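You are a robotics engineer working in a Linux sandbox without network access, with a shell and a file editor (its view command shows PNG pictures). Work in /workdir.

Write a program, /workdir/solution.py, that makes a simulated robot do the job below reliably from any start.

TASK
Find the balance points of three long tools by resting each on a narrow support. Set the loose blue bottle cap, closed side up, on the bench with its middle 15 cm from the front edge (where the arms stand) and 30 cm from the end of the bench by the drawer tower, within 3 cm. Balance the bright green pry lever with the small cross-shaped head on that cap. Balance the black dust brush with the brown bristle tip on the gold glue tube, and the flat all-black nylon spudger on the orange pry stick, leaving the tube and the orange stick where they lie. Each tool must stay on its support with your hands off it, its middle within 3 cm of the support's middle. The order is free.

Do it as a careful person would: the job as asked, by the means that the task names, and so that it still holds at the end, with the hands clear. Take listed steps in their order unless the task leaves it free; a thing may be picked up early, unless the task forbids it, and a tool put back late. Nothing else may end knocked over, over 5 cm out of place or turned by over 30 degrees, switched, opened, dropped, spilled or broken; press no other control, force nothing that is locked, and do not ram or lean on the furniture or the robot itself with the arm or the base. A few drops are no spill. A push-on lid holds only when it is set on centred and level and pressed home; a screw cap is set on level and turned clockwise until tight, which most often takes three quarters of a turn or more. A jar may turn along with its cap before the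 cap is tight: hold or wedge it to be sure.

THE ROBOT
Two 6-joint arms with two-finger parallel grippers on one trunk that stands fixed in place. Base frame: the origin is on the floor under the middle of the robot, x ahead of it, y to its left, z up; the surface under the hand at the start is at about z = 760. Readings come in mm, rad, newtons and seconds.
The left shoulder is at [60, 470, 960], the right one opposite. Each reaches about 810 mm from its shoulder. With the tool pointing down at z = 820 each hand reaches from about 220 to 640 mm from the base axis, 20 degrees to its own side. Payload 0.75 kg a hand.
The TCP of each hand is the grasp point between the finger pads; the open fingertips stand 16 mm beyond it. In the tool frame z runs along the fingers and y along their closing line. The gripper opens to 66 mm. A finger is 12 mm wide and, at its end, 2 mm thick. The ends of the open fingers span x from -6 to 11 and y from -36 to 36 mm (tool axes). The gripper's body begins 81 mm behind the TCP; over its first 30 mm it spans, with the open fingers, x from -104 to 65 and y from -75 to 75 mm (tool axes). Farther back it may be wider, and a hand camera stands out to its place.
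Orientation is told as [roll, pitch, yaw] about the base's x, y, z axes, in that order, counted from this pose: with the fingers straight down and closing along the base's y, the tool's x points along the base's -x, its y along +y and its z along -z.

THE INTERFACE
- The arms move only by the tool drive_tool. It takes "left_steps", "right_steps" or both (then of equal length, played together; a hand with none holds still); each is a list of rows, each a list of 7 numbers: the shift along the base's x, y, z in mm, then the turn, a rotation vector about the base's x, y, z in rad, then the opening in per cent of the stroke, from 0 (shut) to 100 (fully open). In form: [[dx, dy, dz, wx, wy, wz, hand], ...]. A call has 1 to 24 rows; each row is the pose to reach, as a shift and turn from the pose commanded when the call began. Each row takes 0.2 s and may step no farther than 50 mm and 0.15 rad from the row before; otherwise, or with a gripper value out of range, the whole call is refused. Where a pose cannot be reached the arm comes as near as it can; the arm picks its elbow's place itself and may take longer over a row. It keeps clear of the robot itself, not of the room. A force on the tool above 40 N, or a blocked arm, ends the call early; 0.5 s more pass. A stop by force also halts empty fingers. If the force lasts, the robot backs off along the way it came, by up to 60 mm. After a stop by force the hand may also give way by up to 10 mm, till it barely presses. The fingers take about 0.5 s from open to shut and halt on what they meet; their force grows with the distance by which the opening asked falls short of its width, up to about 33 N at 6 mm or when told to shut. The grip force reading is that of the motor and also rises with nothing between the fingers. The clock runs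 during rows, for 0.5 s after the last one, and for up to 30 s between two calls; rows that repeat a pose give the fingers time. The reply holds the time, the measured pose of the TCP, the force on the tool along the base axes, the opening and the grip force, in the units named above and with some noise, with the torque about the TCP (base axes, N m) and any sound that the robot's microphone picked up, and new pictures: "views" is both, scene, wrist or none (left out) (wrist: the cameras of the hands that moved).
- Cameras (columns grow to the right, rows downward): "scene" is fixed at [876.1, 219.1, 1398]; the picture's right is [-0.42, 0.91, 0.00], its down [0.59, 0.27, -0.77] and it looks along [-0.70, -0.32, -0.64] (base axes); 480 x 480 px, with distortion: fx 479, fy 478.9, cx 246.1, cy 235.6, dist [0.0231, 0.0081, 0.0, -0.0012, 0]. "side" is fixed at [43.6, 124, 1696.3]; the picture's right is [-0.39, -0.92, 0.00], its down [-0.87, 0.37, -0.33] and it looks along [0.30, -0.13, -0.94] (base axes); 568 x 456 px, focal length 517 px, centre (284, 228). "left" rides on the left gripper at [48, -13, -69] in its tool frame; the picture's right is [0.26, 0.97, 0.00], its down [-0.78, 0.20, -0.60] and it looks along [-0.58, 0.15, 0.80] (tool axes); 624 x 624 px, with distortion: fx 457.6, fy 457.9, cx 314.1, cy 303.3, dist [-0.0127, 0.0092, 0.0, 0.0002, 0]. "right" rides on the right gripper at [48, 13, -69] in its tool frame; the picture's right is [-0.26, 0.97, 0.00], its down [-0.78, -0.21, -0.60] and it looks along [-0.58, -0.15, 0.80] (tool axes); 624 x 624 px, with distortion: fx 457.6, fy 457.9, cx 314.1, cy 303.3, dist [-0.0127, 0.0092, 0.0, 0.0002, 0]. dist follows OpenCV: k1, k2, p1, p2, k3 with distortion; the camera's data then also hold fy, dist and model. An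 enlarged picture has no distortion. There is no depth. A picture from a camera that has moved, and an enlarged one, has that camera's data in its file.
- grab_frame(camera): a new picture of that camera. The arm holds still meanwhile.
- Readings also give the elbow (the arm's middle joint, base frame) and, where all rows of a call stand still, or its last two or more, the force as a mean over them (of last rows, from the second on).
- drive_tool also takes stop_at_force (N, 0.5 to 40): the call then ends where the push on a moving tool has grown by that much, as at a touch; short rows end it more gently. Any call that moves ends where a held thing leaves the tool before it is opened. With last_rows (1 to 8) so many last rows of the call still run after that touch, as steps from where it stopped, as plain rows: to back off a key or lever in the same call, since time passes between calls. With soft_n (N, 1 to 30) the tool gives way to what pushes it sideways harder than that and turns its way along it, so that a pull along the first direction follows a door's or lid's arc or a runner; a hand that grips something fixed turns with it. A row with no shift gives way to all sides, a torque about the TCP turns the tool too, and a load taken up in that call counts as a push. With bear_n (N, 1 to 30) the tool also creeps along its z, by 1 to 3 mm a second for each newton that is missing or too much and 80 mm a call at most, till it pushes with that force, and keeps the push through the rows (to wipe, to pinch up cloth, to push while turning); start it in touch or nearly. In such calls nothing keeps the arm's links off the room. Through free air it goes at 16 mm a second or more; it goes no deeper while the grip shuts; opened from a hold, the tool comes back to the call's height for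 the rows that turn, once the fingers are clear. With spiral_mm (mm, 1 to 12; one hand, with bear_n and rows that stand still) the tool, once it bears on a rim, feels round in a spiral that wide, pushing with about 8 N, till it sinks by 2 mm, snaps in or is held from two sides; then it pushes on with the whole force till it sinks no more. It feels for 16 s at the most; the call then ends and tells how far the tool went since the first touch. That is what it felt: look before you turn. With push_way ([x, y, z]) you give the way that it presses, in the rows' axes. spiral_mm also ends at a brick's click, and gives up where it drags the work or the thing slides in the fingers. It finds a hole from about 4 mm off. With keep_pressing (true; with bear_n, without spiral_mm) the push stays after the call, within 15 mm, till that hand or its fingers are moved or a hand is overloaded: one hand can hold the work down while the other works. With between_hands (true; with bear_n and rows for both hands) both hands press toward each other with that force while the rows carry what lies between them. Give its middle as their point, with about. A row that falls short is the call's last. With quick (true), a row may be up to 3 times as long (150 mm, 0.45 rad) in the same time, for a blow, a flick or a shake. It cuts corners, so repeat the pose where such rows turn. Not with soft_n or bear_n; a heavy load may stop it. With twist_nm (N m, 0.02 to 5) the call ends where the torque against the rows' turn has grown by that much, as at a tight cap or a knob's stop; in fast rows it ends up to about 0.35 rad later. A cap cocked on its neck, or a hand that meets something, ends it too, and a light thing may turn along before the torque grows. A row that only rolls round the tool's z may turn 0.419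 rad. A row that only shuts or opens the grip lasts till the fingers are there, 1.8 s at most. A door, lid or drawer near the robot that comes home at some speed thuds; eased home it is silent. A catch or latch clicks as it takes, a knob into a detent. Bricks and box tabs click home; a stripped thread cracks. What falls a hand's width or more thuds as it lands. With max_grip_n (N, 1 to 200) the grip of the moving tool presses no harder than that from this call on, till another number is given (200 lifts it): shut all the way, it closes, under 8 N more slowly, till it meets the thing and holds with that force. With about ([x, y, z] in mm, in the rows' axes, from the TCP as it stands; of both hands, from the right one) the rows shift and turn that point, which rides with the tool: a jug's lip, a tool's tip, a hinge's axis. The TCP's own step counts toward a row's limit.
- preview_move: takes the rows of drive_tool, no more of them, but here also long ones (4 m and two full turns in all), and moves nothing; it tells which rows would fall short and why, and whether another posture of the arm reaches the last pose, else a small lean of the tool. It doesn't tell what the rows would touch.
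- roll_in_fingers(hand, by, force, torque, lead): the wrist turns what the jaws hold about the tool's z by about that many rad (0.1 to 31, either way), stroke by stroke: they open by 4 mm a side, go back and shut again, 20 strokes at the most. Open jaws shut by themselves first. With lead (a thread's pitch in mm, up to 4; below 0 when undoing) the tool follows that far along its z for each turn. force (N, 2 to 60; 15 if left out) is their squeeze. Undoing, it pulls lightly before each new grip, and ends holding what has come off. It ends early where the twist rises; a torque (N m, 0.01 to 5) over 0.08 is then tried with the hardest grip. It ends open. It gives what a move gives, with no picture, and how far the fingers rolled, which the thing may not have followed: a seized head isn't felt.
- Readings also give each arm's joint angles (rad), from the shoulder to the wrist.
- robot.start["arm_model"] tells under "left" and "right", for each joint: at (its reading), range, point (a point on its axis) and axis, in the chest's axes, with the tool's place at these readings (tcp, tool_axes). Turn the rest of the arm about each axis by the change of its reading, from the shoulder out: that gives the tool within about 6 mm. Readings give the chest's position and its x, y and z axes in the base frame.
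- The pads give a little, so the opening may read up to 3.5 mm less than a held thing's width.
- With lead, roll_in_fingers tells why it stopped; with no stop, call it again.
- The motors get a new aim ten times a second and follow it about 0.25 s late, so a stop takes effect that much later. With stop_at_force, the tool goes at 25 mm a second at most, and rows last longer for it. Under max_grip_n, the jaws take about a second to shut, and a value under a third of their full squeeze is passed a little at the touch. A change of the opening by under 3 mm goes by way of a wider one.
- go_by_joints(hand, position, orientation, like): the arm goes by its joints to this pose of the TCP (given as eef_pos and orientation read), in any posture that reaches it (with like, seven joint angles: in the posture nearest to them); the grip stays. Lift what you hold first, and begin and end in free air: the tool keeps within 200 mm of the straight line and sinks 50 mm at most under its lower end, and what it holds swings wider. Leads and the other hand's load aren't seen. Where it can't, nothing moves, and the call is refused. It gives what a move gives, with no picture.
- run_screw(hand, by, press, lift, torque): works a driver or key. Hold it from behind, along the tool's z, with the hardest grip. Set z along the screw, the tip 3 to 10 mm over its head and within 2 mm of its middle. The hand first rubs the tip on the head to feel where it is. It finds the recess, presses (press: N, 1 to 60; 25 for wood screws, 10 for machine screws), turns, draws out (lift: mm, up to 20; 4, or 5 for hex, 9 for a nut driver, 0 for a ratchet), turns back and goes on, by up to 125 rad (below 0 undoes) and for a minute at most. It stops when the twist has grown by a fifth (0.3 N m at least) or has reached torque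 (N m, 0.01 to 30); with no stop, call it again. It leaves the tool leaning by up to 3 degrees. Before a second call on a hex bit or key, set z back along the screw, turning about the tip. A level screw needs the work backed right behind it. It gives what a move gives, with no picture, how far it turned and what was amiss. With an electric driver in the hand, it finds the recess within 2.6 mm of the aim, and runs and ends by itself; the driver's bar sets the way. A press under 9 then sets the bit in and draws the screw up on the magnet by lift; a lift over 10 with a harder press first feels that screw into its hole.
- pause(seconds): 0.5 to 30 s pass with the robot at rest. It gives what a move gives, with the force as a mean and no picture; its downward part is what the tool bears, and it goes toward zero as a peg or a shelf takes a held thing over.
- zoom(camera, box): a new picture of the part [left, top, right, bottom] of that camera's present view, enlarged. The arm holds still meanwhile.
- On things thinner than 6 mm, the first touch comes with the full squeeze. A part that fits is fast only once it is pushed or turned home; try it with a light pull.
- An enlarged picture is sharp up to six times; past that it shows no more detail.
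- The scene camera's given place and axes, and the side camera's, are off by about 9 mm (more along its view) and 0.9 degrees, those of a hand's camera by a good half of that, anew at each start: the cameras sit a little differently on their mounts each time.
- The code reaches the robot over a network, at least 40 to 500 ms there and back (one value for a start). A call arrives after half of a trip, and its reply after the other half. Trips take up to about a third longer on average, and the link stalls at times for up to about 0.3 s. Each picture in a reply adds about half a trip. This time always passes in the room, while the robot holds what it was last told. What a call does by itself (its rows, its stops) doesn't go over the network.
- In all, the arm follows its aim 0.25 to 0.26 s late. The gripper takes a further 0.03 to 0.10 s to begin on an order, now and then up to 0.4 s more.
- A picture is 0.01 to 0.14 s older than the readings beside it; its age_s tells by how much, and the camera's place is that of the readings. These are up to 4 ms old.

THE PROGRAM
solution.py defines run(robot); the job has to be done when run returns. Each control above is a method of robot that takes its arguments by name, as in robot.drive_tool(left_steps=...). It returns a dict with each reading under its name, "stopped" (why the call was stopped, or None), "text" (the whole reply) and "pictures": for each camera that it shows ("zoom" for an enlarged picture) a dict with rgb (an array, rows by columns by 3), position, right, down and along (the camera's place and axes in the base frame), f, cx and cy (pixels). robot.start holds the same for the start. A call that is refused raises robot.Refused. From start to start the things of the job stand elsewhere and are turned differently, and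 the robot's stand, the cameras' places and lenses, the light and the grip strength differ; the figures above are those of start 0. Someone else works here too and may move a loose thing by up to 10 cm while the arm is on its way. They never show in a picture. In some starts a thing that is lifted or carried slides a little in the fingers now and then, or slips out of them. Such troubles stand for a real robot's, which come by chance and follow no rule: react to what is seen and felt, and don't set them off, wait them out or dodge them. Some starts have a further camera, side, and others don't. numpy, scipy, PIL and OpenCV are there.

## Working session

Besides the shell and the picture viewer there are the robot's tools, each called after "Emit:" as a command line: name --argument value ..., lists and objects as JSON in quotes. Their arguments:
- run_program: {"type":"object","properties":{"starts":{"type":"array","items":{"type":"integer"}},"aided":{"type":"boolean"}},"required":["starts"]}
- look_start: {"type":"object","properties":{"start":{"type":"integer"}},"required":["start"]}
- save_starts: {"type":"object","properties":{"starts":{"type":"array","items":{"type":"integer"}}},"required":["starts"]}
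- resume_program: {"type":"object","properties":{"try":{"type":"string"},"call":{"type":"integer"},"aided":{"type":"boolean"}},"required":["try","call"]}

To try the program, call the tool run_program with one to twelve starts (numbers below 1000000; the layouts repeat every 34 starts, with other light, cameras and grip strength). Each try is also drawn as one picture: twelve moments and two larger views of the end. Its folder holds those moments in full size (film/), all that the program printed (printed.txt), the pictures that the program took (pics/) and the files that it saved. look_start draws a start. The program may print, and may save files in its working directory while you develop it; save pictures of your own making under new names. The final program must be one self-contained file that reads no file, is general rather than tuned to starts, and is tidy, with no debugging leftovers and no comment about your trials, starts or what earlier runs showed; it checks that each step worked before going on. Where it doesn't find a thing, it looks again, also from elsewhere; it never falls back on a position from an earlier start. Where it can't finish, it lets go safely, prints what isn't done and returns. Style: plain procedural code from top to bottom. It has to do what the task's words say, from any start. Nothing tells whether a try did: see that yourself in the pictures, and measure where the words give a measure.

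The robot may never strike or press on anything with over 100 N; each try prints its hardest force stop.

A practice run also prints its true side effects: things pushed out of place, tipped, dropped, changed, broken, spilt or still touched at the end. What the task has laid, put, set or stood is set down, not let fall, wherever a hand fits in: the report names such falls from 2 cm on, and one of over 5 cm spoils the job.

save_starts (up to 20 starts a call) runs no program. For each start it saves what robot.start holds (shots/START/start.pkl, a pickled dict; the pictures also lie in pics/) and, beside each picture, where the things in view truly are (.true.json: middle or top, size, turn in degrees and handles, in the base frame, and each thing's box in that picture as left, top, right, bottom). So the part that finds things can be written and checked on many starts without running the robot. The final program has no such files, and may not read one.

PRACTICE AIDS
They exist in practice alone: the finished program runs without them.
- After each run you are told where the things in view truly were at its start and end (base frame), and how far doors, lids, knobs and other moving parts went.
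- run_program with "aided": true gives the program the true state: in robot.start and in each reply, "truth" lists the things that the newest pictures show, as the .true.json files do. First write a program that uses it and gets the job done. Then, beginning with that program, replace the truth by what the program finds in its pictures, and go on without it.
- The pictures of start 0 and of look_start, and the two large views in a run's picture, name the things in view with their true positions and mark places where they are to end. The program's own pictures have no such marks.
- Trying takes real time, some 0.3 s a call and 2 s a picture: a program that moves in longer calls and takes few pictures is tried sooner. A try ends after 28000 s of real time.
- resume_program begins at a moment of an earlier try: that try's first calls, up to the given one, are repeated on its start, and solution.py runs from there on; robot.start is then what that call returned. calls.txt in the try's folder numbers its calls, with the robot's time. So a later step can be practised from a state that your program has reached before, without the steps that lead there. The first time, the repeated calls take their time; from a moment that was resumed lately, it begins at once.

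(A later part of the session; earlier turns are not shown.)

```bash
cd /workdir; for s in 23 31 10; do grep -vE "^ see|rough|still|TRUTH glue|close|^grip" runs/016_start$s/trace.txt | sed -E "s/\.0\b//g; s/'//g; s/^plan brush ([0-9.]+ [a-z]+) [^]]*\]/plan \1/" | uniq; done
```

```text
bench [214, -503] 0 goal [364, -203, 760]
TRIAL {n: 30, lean: -0.16, offset: 23, steps: (19,)}
plan 0.10 right [-0.01  0.    0.  ] hold [23, -0, -3.6] end [-0.53  0.   -0.16]
   T [313, 10, 764] -90 0 760 -> w 5.6 [312, 11, 765] -90 0 760
release brush off [-0.1, 0.7, 0.2] slope 0.1
   T [385, -99, 776] -119 9 771 -> w 19.5 [380, -106, 772] -115 14 757
RESULT [380, -106, 772] -113 14 757 bp [-16, 10.6, 13.7] az -111.1 pitch 7.2 tube moved 0.2
TRIAL {n: 6, lean: -0.16, offset: 23, steps: (19,)}
plan 0.98 right [-0.37  0.02  0.1 ] hold [23, 0, 1.4] end [-0.54  0.15 -0.06]
   T [380, -106, 772] -113 14 757 -> w 6.2 [380, -105, 773] -111 10 765
release brush off [0.4, 0.8, 0.2] slope 0.3
   T [388, -100, 776] -121 8 759 -> w 19.4 [381, -105, 772] -119 13 757
RESULT [381, -105, 772] -119 13 757 bp [-16.8, 9.6, 13.7] az -116.8 pitch 6.8 tube moved 1.5
TRIAL {n: 6, lean: -0.16, offset: 0, steps: (9.6, 12.9, 16.2, 19.5)}
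plan 4.01 right [-0.48 -0.12  0.  ] hold [-0, 0, -3.6] end [-0.54  0.   -0.16]
   T [378, -108, 770] -119 11 757 -> w 6.2 [380, -103, 771] -118 7 757
release brush off [0.1, 0.3, 0.5] slope 0.1
   T [386, -98, 773] -120 10 768 -> w 8.6 [385, -99, 772] -122 13 757
   T [385, -99, 772] -122 13 757 -> w 12.5 [383, -100, 771] -122 13 757
   T [383, -100, 771] -122 13 757 -> w 16 [375, -109, 766] -130 9 758
   T [375, -109, 766] -130 9 758 -> w 18.6 [371, -113, 764] -132 31 757
RESULT [371, -113, 764] -131 31 757 bp [-26.6, 25.4, 5.3] az -131.4 pitch 1.6 tube moved 6
TRIAL {n: 15, lean: -0.16, offset: 23, steps: (9.6, 12.9, 16.2, 19.5)}
plan 2.11 right [-0.75 -0.03  0.  ] hold [23, -0, -3.6] end [-0.55  0.   -0.16]
   T [371, -112, 764] -131 31 757 -> w 6.2 [371, -112, 764] -131 31 757
release brush off [-0.2, 0.1, 0.1] slope 0.1
   T [392, -98, 774] -121 22 769 -> w 10.2 [390, -101, 771] -116 49 766
   T [390, -101, 771] -116 49 766 -> w 13.1 [390, -101, 771] -116 49 766
   T [390, -101, 771] -116 49 766 -> w 16.2 [390, -101, 771] -116 49 766
   T [390, -101, 771] -116 49 766 -> w 19.2 [390, -101, 771] -116 49 766
RESULT [390, -101, 771] -116 49 766 bp [-14.7, 6.1, 12.5] az -115.3 pitch -0.3 tube moved 0.6
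TRIAL {n: 6, lean: 0.15, offset: 0, steps: (9.6, 12.9, 16.2, 19.5)}
plan 3.93 right [-0.46  0.16  0.1 ] hold [0.3, 0, -2] end [-0.54  0.15  0.25]
   T [391, -101, 771] -116 49 766 -> w 6.2 [391, -100, 771] -118 65 765
release brush off [-0, -0.9, -1.1] slope -0.1
   T [393, -98, 772] -123 73 766 -> w 7.8 [393, -99, 772] 79 94 766
   T [393, -99, 772] 79 94 766 -> w 13 [392, -101, 771] 61 140 763
   T [392, -101, 771] 61 140 763 -> w 15.8 [391, -102, 770] 60 169 763
   T [391, -102, 770] 60 169 763 -> w 19.8 [391, -102, 770] 60 169 763
RESULT [391, -102, 770] 60 169 763 bp [-18.8, 6.7, 11.1] az -119.3 pitch -1.7 tube moved 3.7
bench [263, -453] 0 goal [413, -153, 760]
TRIAL {n: 6, lean: -0.16, offset: 23, steps: (19,)}
plan 0.76 left [-0.   -0.55  0.  ] hold [19.1, -0, -12.9] end [-0.53 -0.55 -0.16]
   T [539, 60, 764] -90 0 760 -> w 6.2 [538, 62, 764] -90 1 759
release brush off [-0.4, 1.3, -0.8] slope 0.3
   T [428, -44, 793] -120 9 786 -> w 19.3 [398, -80, 763] 118 90 760
RESULT [398, -80, 763] 118 90 760 bp [-42, 42.7, 3.6] az -151.4 pitch 0 tube moved 0
TRIAL {n: 6, lean: -0.16, offset: 0, steps: (9.6, 12.9, 16.2, 19.5)}
plan 2.23 right [-1.08 -0.15  0.  ] hold [-0.4, 0, -2.8] end [ 0.51 -0.15 -0.16]
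   T [398, -80, 763] 118 90 760 -> w 7.3 [398, -80, 764] -173 90 760
release brush off [0.5, -0.8, 0.9] slope -0.2
   T [444, -53, 776] -61 80 772 -> w 10.1 [445, -54, 774] 116 108 767
   T [445, -54, 774] 116 108 767 -> w 12.9 [445, -53, 773] 116 108 767
   T [445, -53, 773] 116 108 767 -> w 15.7 [445, -53, 773] 117 108 767
   T [445, -53, 773] 117 108 767 -> w 19.6 [445, -52, 773] 116 108 767
RESULT [445, -52, 773] 116 108 767 bp [-16.7, -4.2, 13.9] az -59.6 pitch 0.8 tube moved 5.8
TRIAL {n: 15, lean: -0.16, offset: 23, steps: (9.6, 12.9, 16.2, 19.5)}
plan 1.59 right [ 0.52 -0.16  0.1 ] hold [22.4, 0, -5.5] end [-0.53 -0.15 -0.06]
   T [445, -52, 773] 116 108 767 -> w 5.9 [445, -53, 774] 119 124 768
release brush off [-0.4, -1, -0.9] slope -0.2
   T [436, -45, 775] 63 115 768 -> w 9.8 [434, -49, 773] 58 108 761
   T [434, -49, 773] 58 108 761 -> w 12.9 [434, -49, 772] 49 108 757
   T [434, -49, 772] 49 108 757 -> w 15.7 [434, -49, 772] 50 108 757
   T [434, -49, 772] 50 108 757 -> w 19.9 [434, -49, 772] 50 108 757
RESULT [434, -49, 772] 50 108 757 bp [-16.4, 8.3, 13.9] az -108.4 pitch 7.9 tube moved 1.2
TRIAL {n: 6, lean: 0.15, offset: 0, steps: (9.6, 12.9, 16.2, 19.5)}
plan 3.86 right [-0.31  0.01  0.1 ] hold [0.3, 0, -2] end [-0.53  0.15  0.25]
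   T [433, -50, 772] 51 108 757 -> w 6.4 [434, -48, 772] 61 122 757
release brush off [-0.2, 0.6, 2.1] slope 0.1
   T [438, -43, 776] 62 133 768 -> w 8.7 [438, -43, 775] 61 137 768
   T [438, -43, 775] 61 137 768 -> w 12.9 [437, -45, 773] 64 168 767
   T [437, -45, 773] 64 168 767 -> w 15.7 [435, -46, 773] 61 166 757
   T [435, -46, 773] 61 166 757 -> w 19.9 [435, -46, 772] 63 166 757
RESULT [435, -46, 772] 63 166 757 bp [-16, 8.6, 13.9] az -116 pitch 8.1 tube moved 3.1
TRIAL {n: 30, lean: -0.16, offset: 23, steps: (19,)}
plan 1.53 right [-0.44 -0.29  0.1 ] hold [22.4, 0, -5.5] end [-0.52 -0.15 -0.06]
   T [435, -46, 772] 63 166 757 -> w 5.6 [433, -48, 776] 65 171 761
release brush off [0.4, -1.9, -2.2] slope -0.1
   T [439, -43, 775] 60 176 768 -> w 19.6 [435, -48, 772] 61 168 763
RESULT [435, -48, 772] 63 167 757 bp [-18.2, 9.2, 13.2] az -115.2 pitch 7.2 tube moved 0.1
bench [213, -498] 0.5 goal [364.7, -194.8, 760]
TRIAL {n: 6, lean: 0.15, offset: 0, steps: (9.6, 12.9, 16.2, 19.5)}
plan 1.93 right [-0.   -0.15  0.1 ] hold [-0.3, 0, -2] end [ 0.52 -0.15  0.25]
   T [334, 55, 764] -90 0 760 -> w 6.5 [334, 56, 764] -90 11 759
release brush off [-0.6, -0.1, -0] slope 0.1
   T [392, -103, 775] -61 17 770 -> w 9 [392, -104, 775] -61 31 769
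   T [392, -104, 775] -61 31 769 -> w 13 [394, -106, 774] -58 74 769
   T [394, -106, 774] -58 74 769 -> w 16.1 [394, -106, 774] 110 95 769
   T [394, -106, 774] 110 95 769 -> w 19.2 [395, -108, 773] 118 125 767
RESULT [416, -148, 763] -57 30 758 bp [-56.3, -26.7, 3.6] az -56.1 pitch 0 tube moved 0.3
TRIAL {n: 30, lean: -0.16, offset: 23, steps: (19,)}
plan 0.16 right [0.59 0.   0.  ] hold [23, -0, -3.6] end [-0.53 -0.   -0.16]
   T [416, -148, 763] -57 30 758 -> w 6.2 [415, -147, 764] -56 34 758
release brush off [-0.5, 0.6, -0.1] slope 0.2
   T [386, -99, 776] -121 24 771 -> w 19.2 [380, -108, 772] 52 108 757
RESULT [380, -108, 772] 53 108 757 bp [-17.9, 10, 13] az -106.7 pitch 6.9 tube moved 0
TRIAL {n: 6, lean: -0.16, offset: 23, steps: (19,)}
plan 1.21 right [-0.28  0.03  0.1 ] hold [23, 0, 1.4] end [-0.52  0.15 -0.06]
   T [380, -108, 772] 53 108 757 -> w 6.2 [380, -107, 772] 58 108 759
release brush off [-0.3, 0.3, 0.1] slope 0.1
   T [386, -100, 776] 78 114 758 -> w 19.2 [381, -104, 772] 41 109 757
RESULT [381, -104, 772] 43 108 757 bp [-15.8, 9.6, 13.6] az -116.3 pitch 7 tube moved 1.4
TRIAL {n: 6, lean: -0.16, offset: 0, steps: (9.6, 12.9, 16.2, 19.5)}
plan 4.01 right [-0.46 -0.12  0.  ] hold [-0, 0, -3.6] end [-0.52  0.   -0.16]
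   T [382, -103, 772] 44 108 757 -> w 6.5 [382, -103, 772] 44 110 757
release brush off [-0.8, 0.9, 1.5] slope -0.3
   T [387, -98, 774] 61 101 770 -> w 8.7 [386, -98, 774] 50 109 764
   T [386, -98, 774] 50 109 764 -> w 12.7 [385, -99, 773] 40 109 758
   T [385, -99, 773] 40 109 758 -> w 15.5 [376, -107, 768] 41 112 757
   T [376, -107, 768] 41 112 757 -> w 19.2 [372, -111, 765] 40 108 758
RESULT [372, -111, 765] 41 109 758 bp [-23.2, 22, 5.4] az -133.9 pitch 1.2 tube moved 4.6
TRIAL {n: 15, lean: -0.16, offset: 23, steps: (9.6, 12.9, 16.2, 19.5)}
plan 2.12 right [-0.78 -0.02 -0.  ] hold [23, 0, -3.6] end [-0.53  0.   -0.16]
   T [375, -109, 765] 43 107 758 -> w 6.2 [374, -109, 764] 28 95 758
release brush off [0.1, 0.7, -0.5] slope -0.3
   T [391, -98, 773] 56 93 769 -> w 9.9 [388, -103, 770] 55 109 758
   T [388, -103, 770] 55 109 758 -> w 13 [388, -103, 770] 55 109 758
   T [388, -103, 770] 55 109 758 -> w 16.1 [388, -103, 770] 55 109 758
   T [388, -103, 770] 55 109 758 -> w 18.9 [388, -103, 770] 55 109 758
RESULT [388, -103, 770] 55 109 758 bp [-16.8, 10.6, 11] az -110.3 pitch 5.1 tube moved 4.6
```

```bash
cd /workdir && ls && cat mk.sh && wc -l src/*
```

```text
devlib.py
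kin0.py
lib_dev.py
mk.sh
pics
runs
shots
show.py
solution.py
src
start0
t1.py
t10.py
t11.py
t12.py
t13.py
t14.py
t15.py
t16.py
t17.py
t18.py
t19.py
t2.py
t20.py
t21.py
t22.py
t23.py
t24.py
t25.py
t26.py
t27.py
t3.py
t4.py
t5.py
t6.py
t7.py
t8.py
t9.py
v
vis0.py
#!/bin/bash
cd /workdir; cat src/[a-y]_*.py src/$1 > solution.py; python -c "import ast;ast.parse(open('solution.py').read())"
   67 src/a_head.py
  143 src/b_arm.py
  251 src/c_cam.py
  244 src/d_things.py
  179 src/e_look.py
  166 src/f_handle.py
   20 src/g_main.py
   45 src/y_trace.py
   64 src/z_brush.py
   49 src/z_data.py
   35 src/z_first.py
   22 src/z_id.py
   30 src/z_id2.py
   40 src/z_probe.py
   21 src/z_survey_test.py
 1376 total
```

```bash
cd /workdir && cat src/a_head.py src/b_arm.py
```

```text
"""Balance three long tools on narrow supports, guided by the two hand cameras.

The motor readings are too coarse for this job, so every hand picture is located on the bench by the
grain of the cloth.  All places below are in that bench map (mm, base axes, bench top at BENCH_Z).
"""
from itertools import product
from types import SimpleNamespace

import cv2
import numpy as np
from scipy.optimize import least_squares
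from scipy.spatial.transform import Rotation

BENCH_Z = 760.0
SAFE_Z = BENCH_Z + 110.0                        # height of the fingertips for going about empty
STROKE = 66.0                                   # widest opening of the jaws
TIP = np.array([0.0, 0.0, 16.0])                # middle between the fingertips, tool frame
BODY = np.array([(-104, -25, -81), (-104, 25, -81), (0, -75, -81), (0, 75, -81), (65, -45, -65), (65, 45, -65)]) - TIP
DOWN = np.diag([-1.0, 1.0, -1.0])               # tool axes with the fingers straight down
UP = np.array([0.0, 0.0, 1.0])
JOINTS = [0, 1, 3, 4, 5, 6]                     # the arm model's joints that really move
DEAD_BAND = np.array([3.0, 20.0, 5.0, 3.0, 4.0, 2.5]) / 1000     # first guess of their friction, rad
SAG_SPREAD = np.array([6.0, 14.0, 30.0, 15.0, 20.0, 7.0]) / 1000
POSTURE_WEIGHTS = np.array([0.5, 2.0, 1.0, 1.0, 1.0, 0.3]) / 8
MAP_CORNER = np.array([120.0, -760.0])
MAP_SIZE = np.array([600.0, 1400.0])
TONES = np.array([[0.5, 0.6, 0.5], [2, -2, 0], [0, -2, 2]], np.float32)    # hue counts more than shade
GRAIN_STEP = 0.5                                # mm a pixel in the map of the cloth's grain
SUPPORTS = {"lever": "cap", "brush": "tube", "spudger": "stick"}
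SURVEY = {                                      # fingertips, yaw and pitch for the pictures from high up
    "left": [(300, 400, 975, 0, 0.45), (300, 290, 975, 0, 0.45), (300, 180, 975, 0, 0.45), (295, 80, 965, 0, 0.4),
             (320, 50, 955, -0.5, 0.3)],
    "right": [(300, -480, 975, 0, 0.45), (300, -370, 975, 0, 0.45), (300, -260, 975, 0, 0.45),
              (300, -150, 975, 0, 0.45), (320, -60, 955, 0.5, 0.3)]}


# ---------------------------------------------------------------- small geometry

def turn(vector):
    return cv2.Rodrigues(np.asarray(vector, float))[0]


def turn_vector(matrix):
    return Rotation.from_matrix(matrix).as_rotvec()


def unit(vector):
    return np.asarray(vector, float) / np.linalg.norm(vector)


def softened(misses):
    """Residuals whose squares grow only slowly beyond one, so that stray points count for little."""
    return np.sign(misses) * np.sqrt(np.log1p(misses ** 2))


def heading(angle):
    return np.array([np.cos(angle), np.sin(angle), 0.0])


def hand_axes(yaw, pitch=0.0, roll=0.0):
    """Tool axes for a hand that faces yaw; a negative pitch points the fingers ahead."""
    return turn([0, 0, yaw]) @ turn([roll, 0, 0]) @ turn([0, pitch, 0]) @ DOWN


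def hand_angles(rot):
    """The yaw, pitch and roll that hand_axes turns into these tool axes."""
    return Rotation.from_matrix(rot @ DOWN).as_euler("ZXY")[[0, 2, 1]]

# ---------------------------------------------------------------- arms

def make_arm(robot, side):
    start = robot.start
    model = start["arm_model"][side]
    chest, origin = np.array(start["chest axes"]).T, np.array(start["chest position"])
    axes = np.array(model["axis"])[JOINTS] @ chest.T
    arm = SimpleNamespace(
        robot=robot, side=side, sign=1 if side == "left" else -1,
        zero=np.array(model["at"])[JOINTS], limits=np.array(model["range"])[JOINTS],
        points=np.array(model["point"])[JOINTS] @ chest.T + origin,
        axes=axes / np.linalg.norm(axes, axis=1)[:, None],
        tcp=chest @ model["tcp"] + origin,
        tool=turn(turn_vector(chest @ np.array(model["tool_axes"]).T)),
        stops=np.zeros((0, 4, 6)),
        shift=np.zeros(3), twist=np.eye(3), grip=100.0, mount=None, held=None)
    arm.q = arm.located_at = arm.zero
    read_arm(arm, start)
    arm.command = (arm.pos, arm.rot)
    return arm


def forward(arm, q):
    """TCP, tool axes and Jacobian at the joint angles q."""
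    rot, pos, axes, points = np.eye(3), np.zeros(3), [], []
    for axis, point, angle in zip(arm.axes, arm.points, q - arm.zero):
        axes.append(rot @ axis)
        points.append(rot @ point + pos)
        step = turn(axis * angle)
        pos, rot = pos + rot @ (point - step @ point), rot @ step
    pos = pos + rot @ arm.tcp
    return pos, rot @ arm.tool, np.vstack([np.cross(axes, pos - points).T, np.transpose(axes)])


def inverse(arm, pos, rot, q):
    """Joint angles near q for that pose of the TCP, or None where there are none."""
    for _ in range(40):
        at, axes, jacobian = forward(arm, q)
        step = np.linalg.lstsq(jacobian, np.r_[pos - at, turn_vector(rot @ axes.T)], rcond=None)[0]
        size = np.abs(step).max()
        q = q + step * min(1.0, 0.4 / max(size, 1e-9))
        if size < 1e-6:
            return q
    return None


def read_arm(arm, reply):
    arm.pos = np.array(reply[arm.side + "_eef_pos"], float)
    arm.rot = Rotation.from_euler("xyz", reply[arm.side + "_orientation"]).as_matrix() @ DOWN
    arm.width = reply[arm.side + "_grip_width"]
    arm.force = np.array(reply[arm.side + "_wrist_force"], float)
    read = np.array(reply[arm.side + "_joint angles"], float)[JOINTS]
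    exact = inverse(arm, arm.pos, arm.rot, read)
    arm.q = read if exact is None else exact


def fingertips(arm):
    """Where the fingertips are in the bench map, and the tool's axes there."""
    return arm.pos + arm.rot @ TIP + arm.shift, arm.twist @ arm.rot


def joints_for(arm, tip, rot, q):
    rot = arm.twist.T @ rot
    return inverse(arm, tip - arm.shift - rot @ TIP, rot, q)


def strain(arm, tip, rot):
    """How awkward that pose is for the arm: zero at ease, infinite beyond its reach."""
    shoulder, elbow, wrist = arm.points[[1, 2, 4]]
    to_wrist = tip - arm.shift + arm.twist.T @ rot @ (arm.tool.T @ (wrist - arm.tcp) - TIP)
    spare = np.linalg.norm(elbow - shoulder) + np.linalg.norm(wrist - elbow) - np.linalg.norm(to_wrist - shoulder)
    if spare < 12 or to_wrist[0] < 150 or abs(hand_angles(rot)[0]) > 1.8:
        return np.inf
    return (max(0.0, 45 - spare) / 60) ** 2 + (max(0.0, 230 - to_wrist[0]) / 150) ** 2


def play(arm, aims, **options):
    """Send joint aims as rows of drive_tool; returns the last reply."""
    poses = [forward(arm, q)[:2] for q in aims]
    for first in range(0, len(poses), 24):
        pos, rot = arm.command
        rows = [[*map(float, p - pos), *map(float, turn_vector(r @ rot.T)), float(arm.grip)]
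                for p, r in poses[first:first + 24]]
        reply = arm.robot.drive_tool(**{arm.side + "_steps": rows}, **options)
        read_arm(arm, reply)
        arm.command = poses[first:first + 24][-1]
        if reply["stopped"]:
            arm.command = (arm.pos, arm.rot)
            break
    return reply


def kinship(stops, other_stops):
    """For each joint, how much the lag at one stop (angles, ways of approach) tells about that at another."""
    apart = stops[:, None, 0] - other_stops[:, 0]
    near = np.exp(-apart ** 2 @ POSTURE_WEIGHTS)[..., None]
    ways = stops[:, None, 1] * other_stops[:, 1]
    return np.moveaxis(near * (SAG_SPREAD ** 2 + ways * (DEAD_BAND / 3) ** 2) + 0.002 ** 2 * np.exp(-np.abs(apart) / 0.05), 2, 0)


def lags(arm, angles, ways):
    """How far the joints will rest short of their aims, judged by the arm's earlier stops."""
    _, known_ways, known_lags, noise = arm.stops.transpose(1, 2, 0)
    weights = np.linalg.solve(kinship(arm.stops, arm.stops) + noise[:, None] ** 2 * np.eye(len(arm.stops)),
                              (known_lags - DEAD_BAND[:, None] * known_ways)[..., None])
    return DEAD_BAND * ways + (kinship(np.stack([angles, ways], axis=1), arm.stops) @ weights)[..., 0].T


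def move(arm, tip, rot, pace=30.0, learn=True, **options):
    """Take the fingertips in a straight line to a pose of the bench map, by pace mm a row.

    The aims lead each joint by its sag and friction, and end with the friction half relieved.
    """
    tip0, rot0 = fingertips(arm)
    angles = hand_angles(rot0)
    swing = hand_angles(rot) - angles
    count = int(max(1, np.ceil(np.linalg.norm(tip - tip0) / pace), np.ceil(np.linalg.norm(swing) / 0.09)))
    path = [arm.q]
    for part in np.arange(1, count + 1) / count:
        path.append(joints_for(arm, tip0 + part * (tip - tip0), hand_axes(*(angles + part * swing)), path[-1]))
        if path[-1] is None:
            raise RuntimeError("the %s arm can't reach %s" % (arm.side, np.round(tip)))
    steps = np.diff(path, axis=0)
    ways = np.clip(steps * count / 0.0015, -1, 1)
    places = np.array(path + [path[-1]] * 3)
    aims = places + lags(arm, places, np.array([ways[0], *ways, ways[-1], ways[-1], ways[-1] / 2]))
    reply = play(arm, aims, **options)
    if reply["stopped"]:
        raise RuntimeError("the %s arm was stopped: %s" % (arm.side, reply["stopped"]))
    TRACE("move", arm, path, aims[:-1], aims[-1], learn)
    if learn:
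        unsure = (np.abs(ways[-1]) < 1) | ((ways[0] != ways[-1]) & (np.abs(steps[-1]) < 0.006))
        noise = 0.002 + 0.015 * np.abs(steps[-1]) + DEAD_BAND * unsure
        arm.stops = np.r_[arm.stops[-149:], [[arm.q, ways[-1], aims[-2] - arm.q, noise]]]
    return reply


def set_grip(arm, *openings, **options):
    """Take the jaws through these openings in mm; 0 shuts them."""
    rows = [[0.0] * 6 + [100.0 * float(opening) / STROKE] for opening in openings]
    arm.grip = rows[-1][6]
    read_arm(arm, arm.robot.drive_tool(**{arm.side + "_steps": rows}, **options))
```

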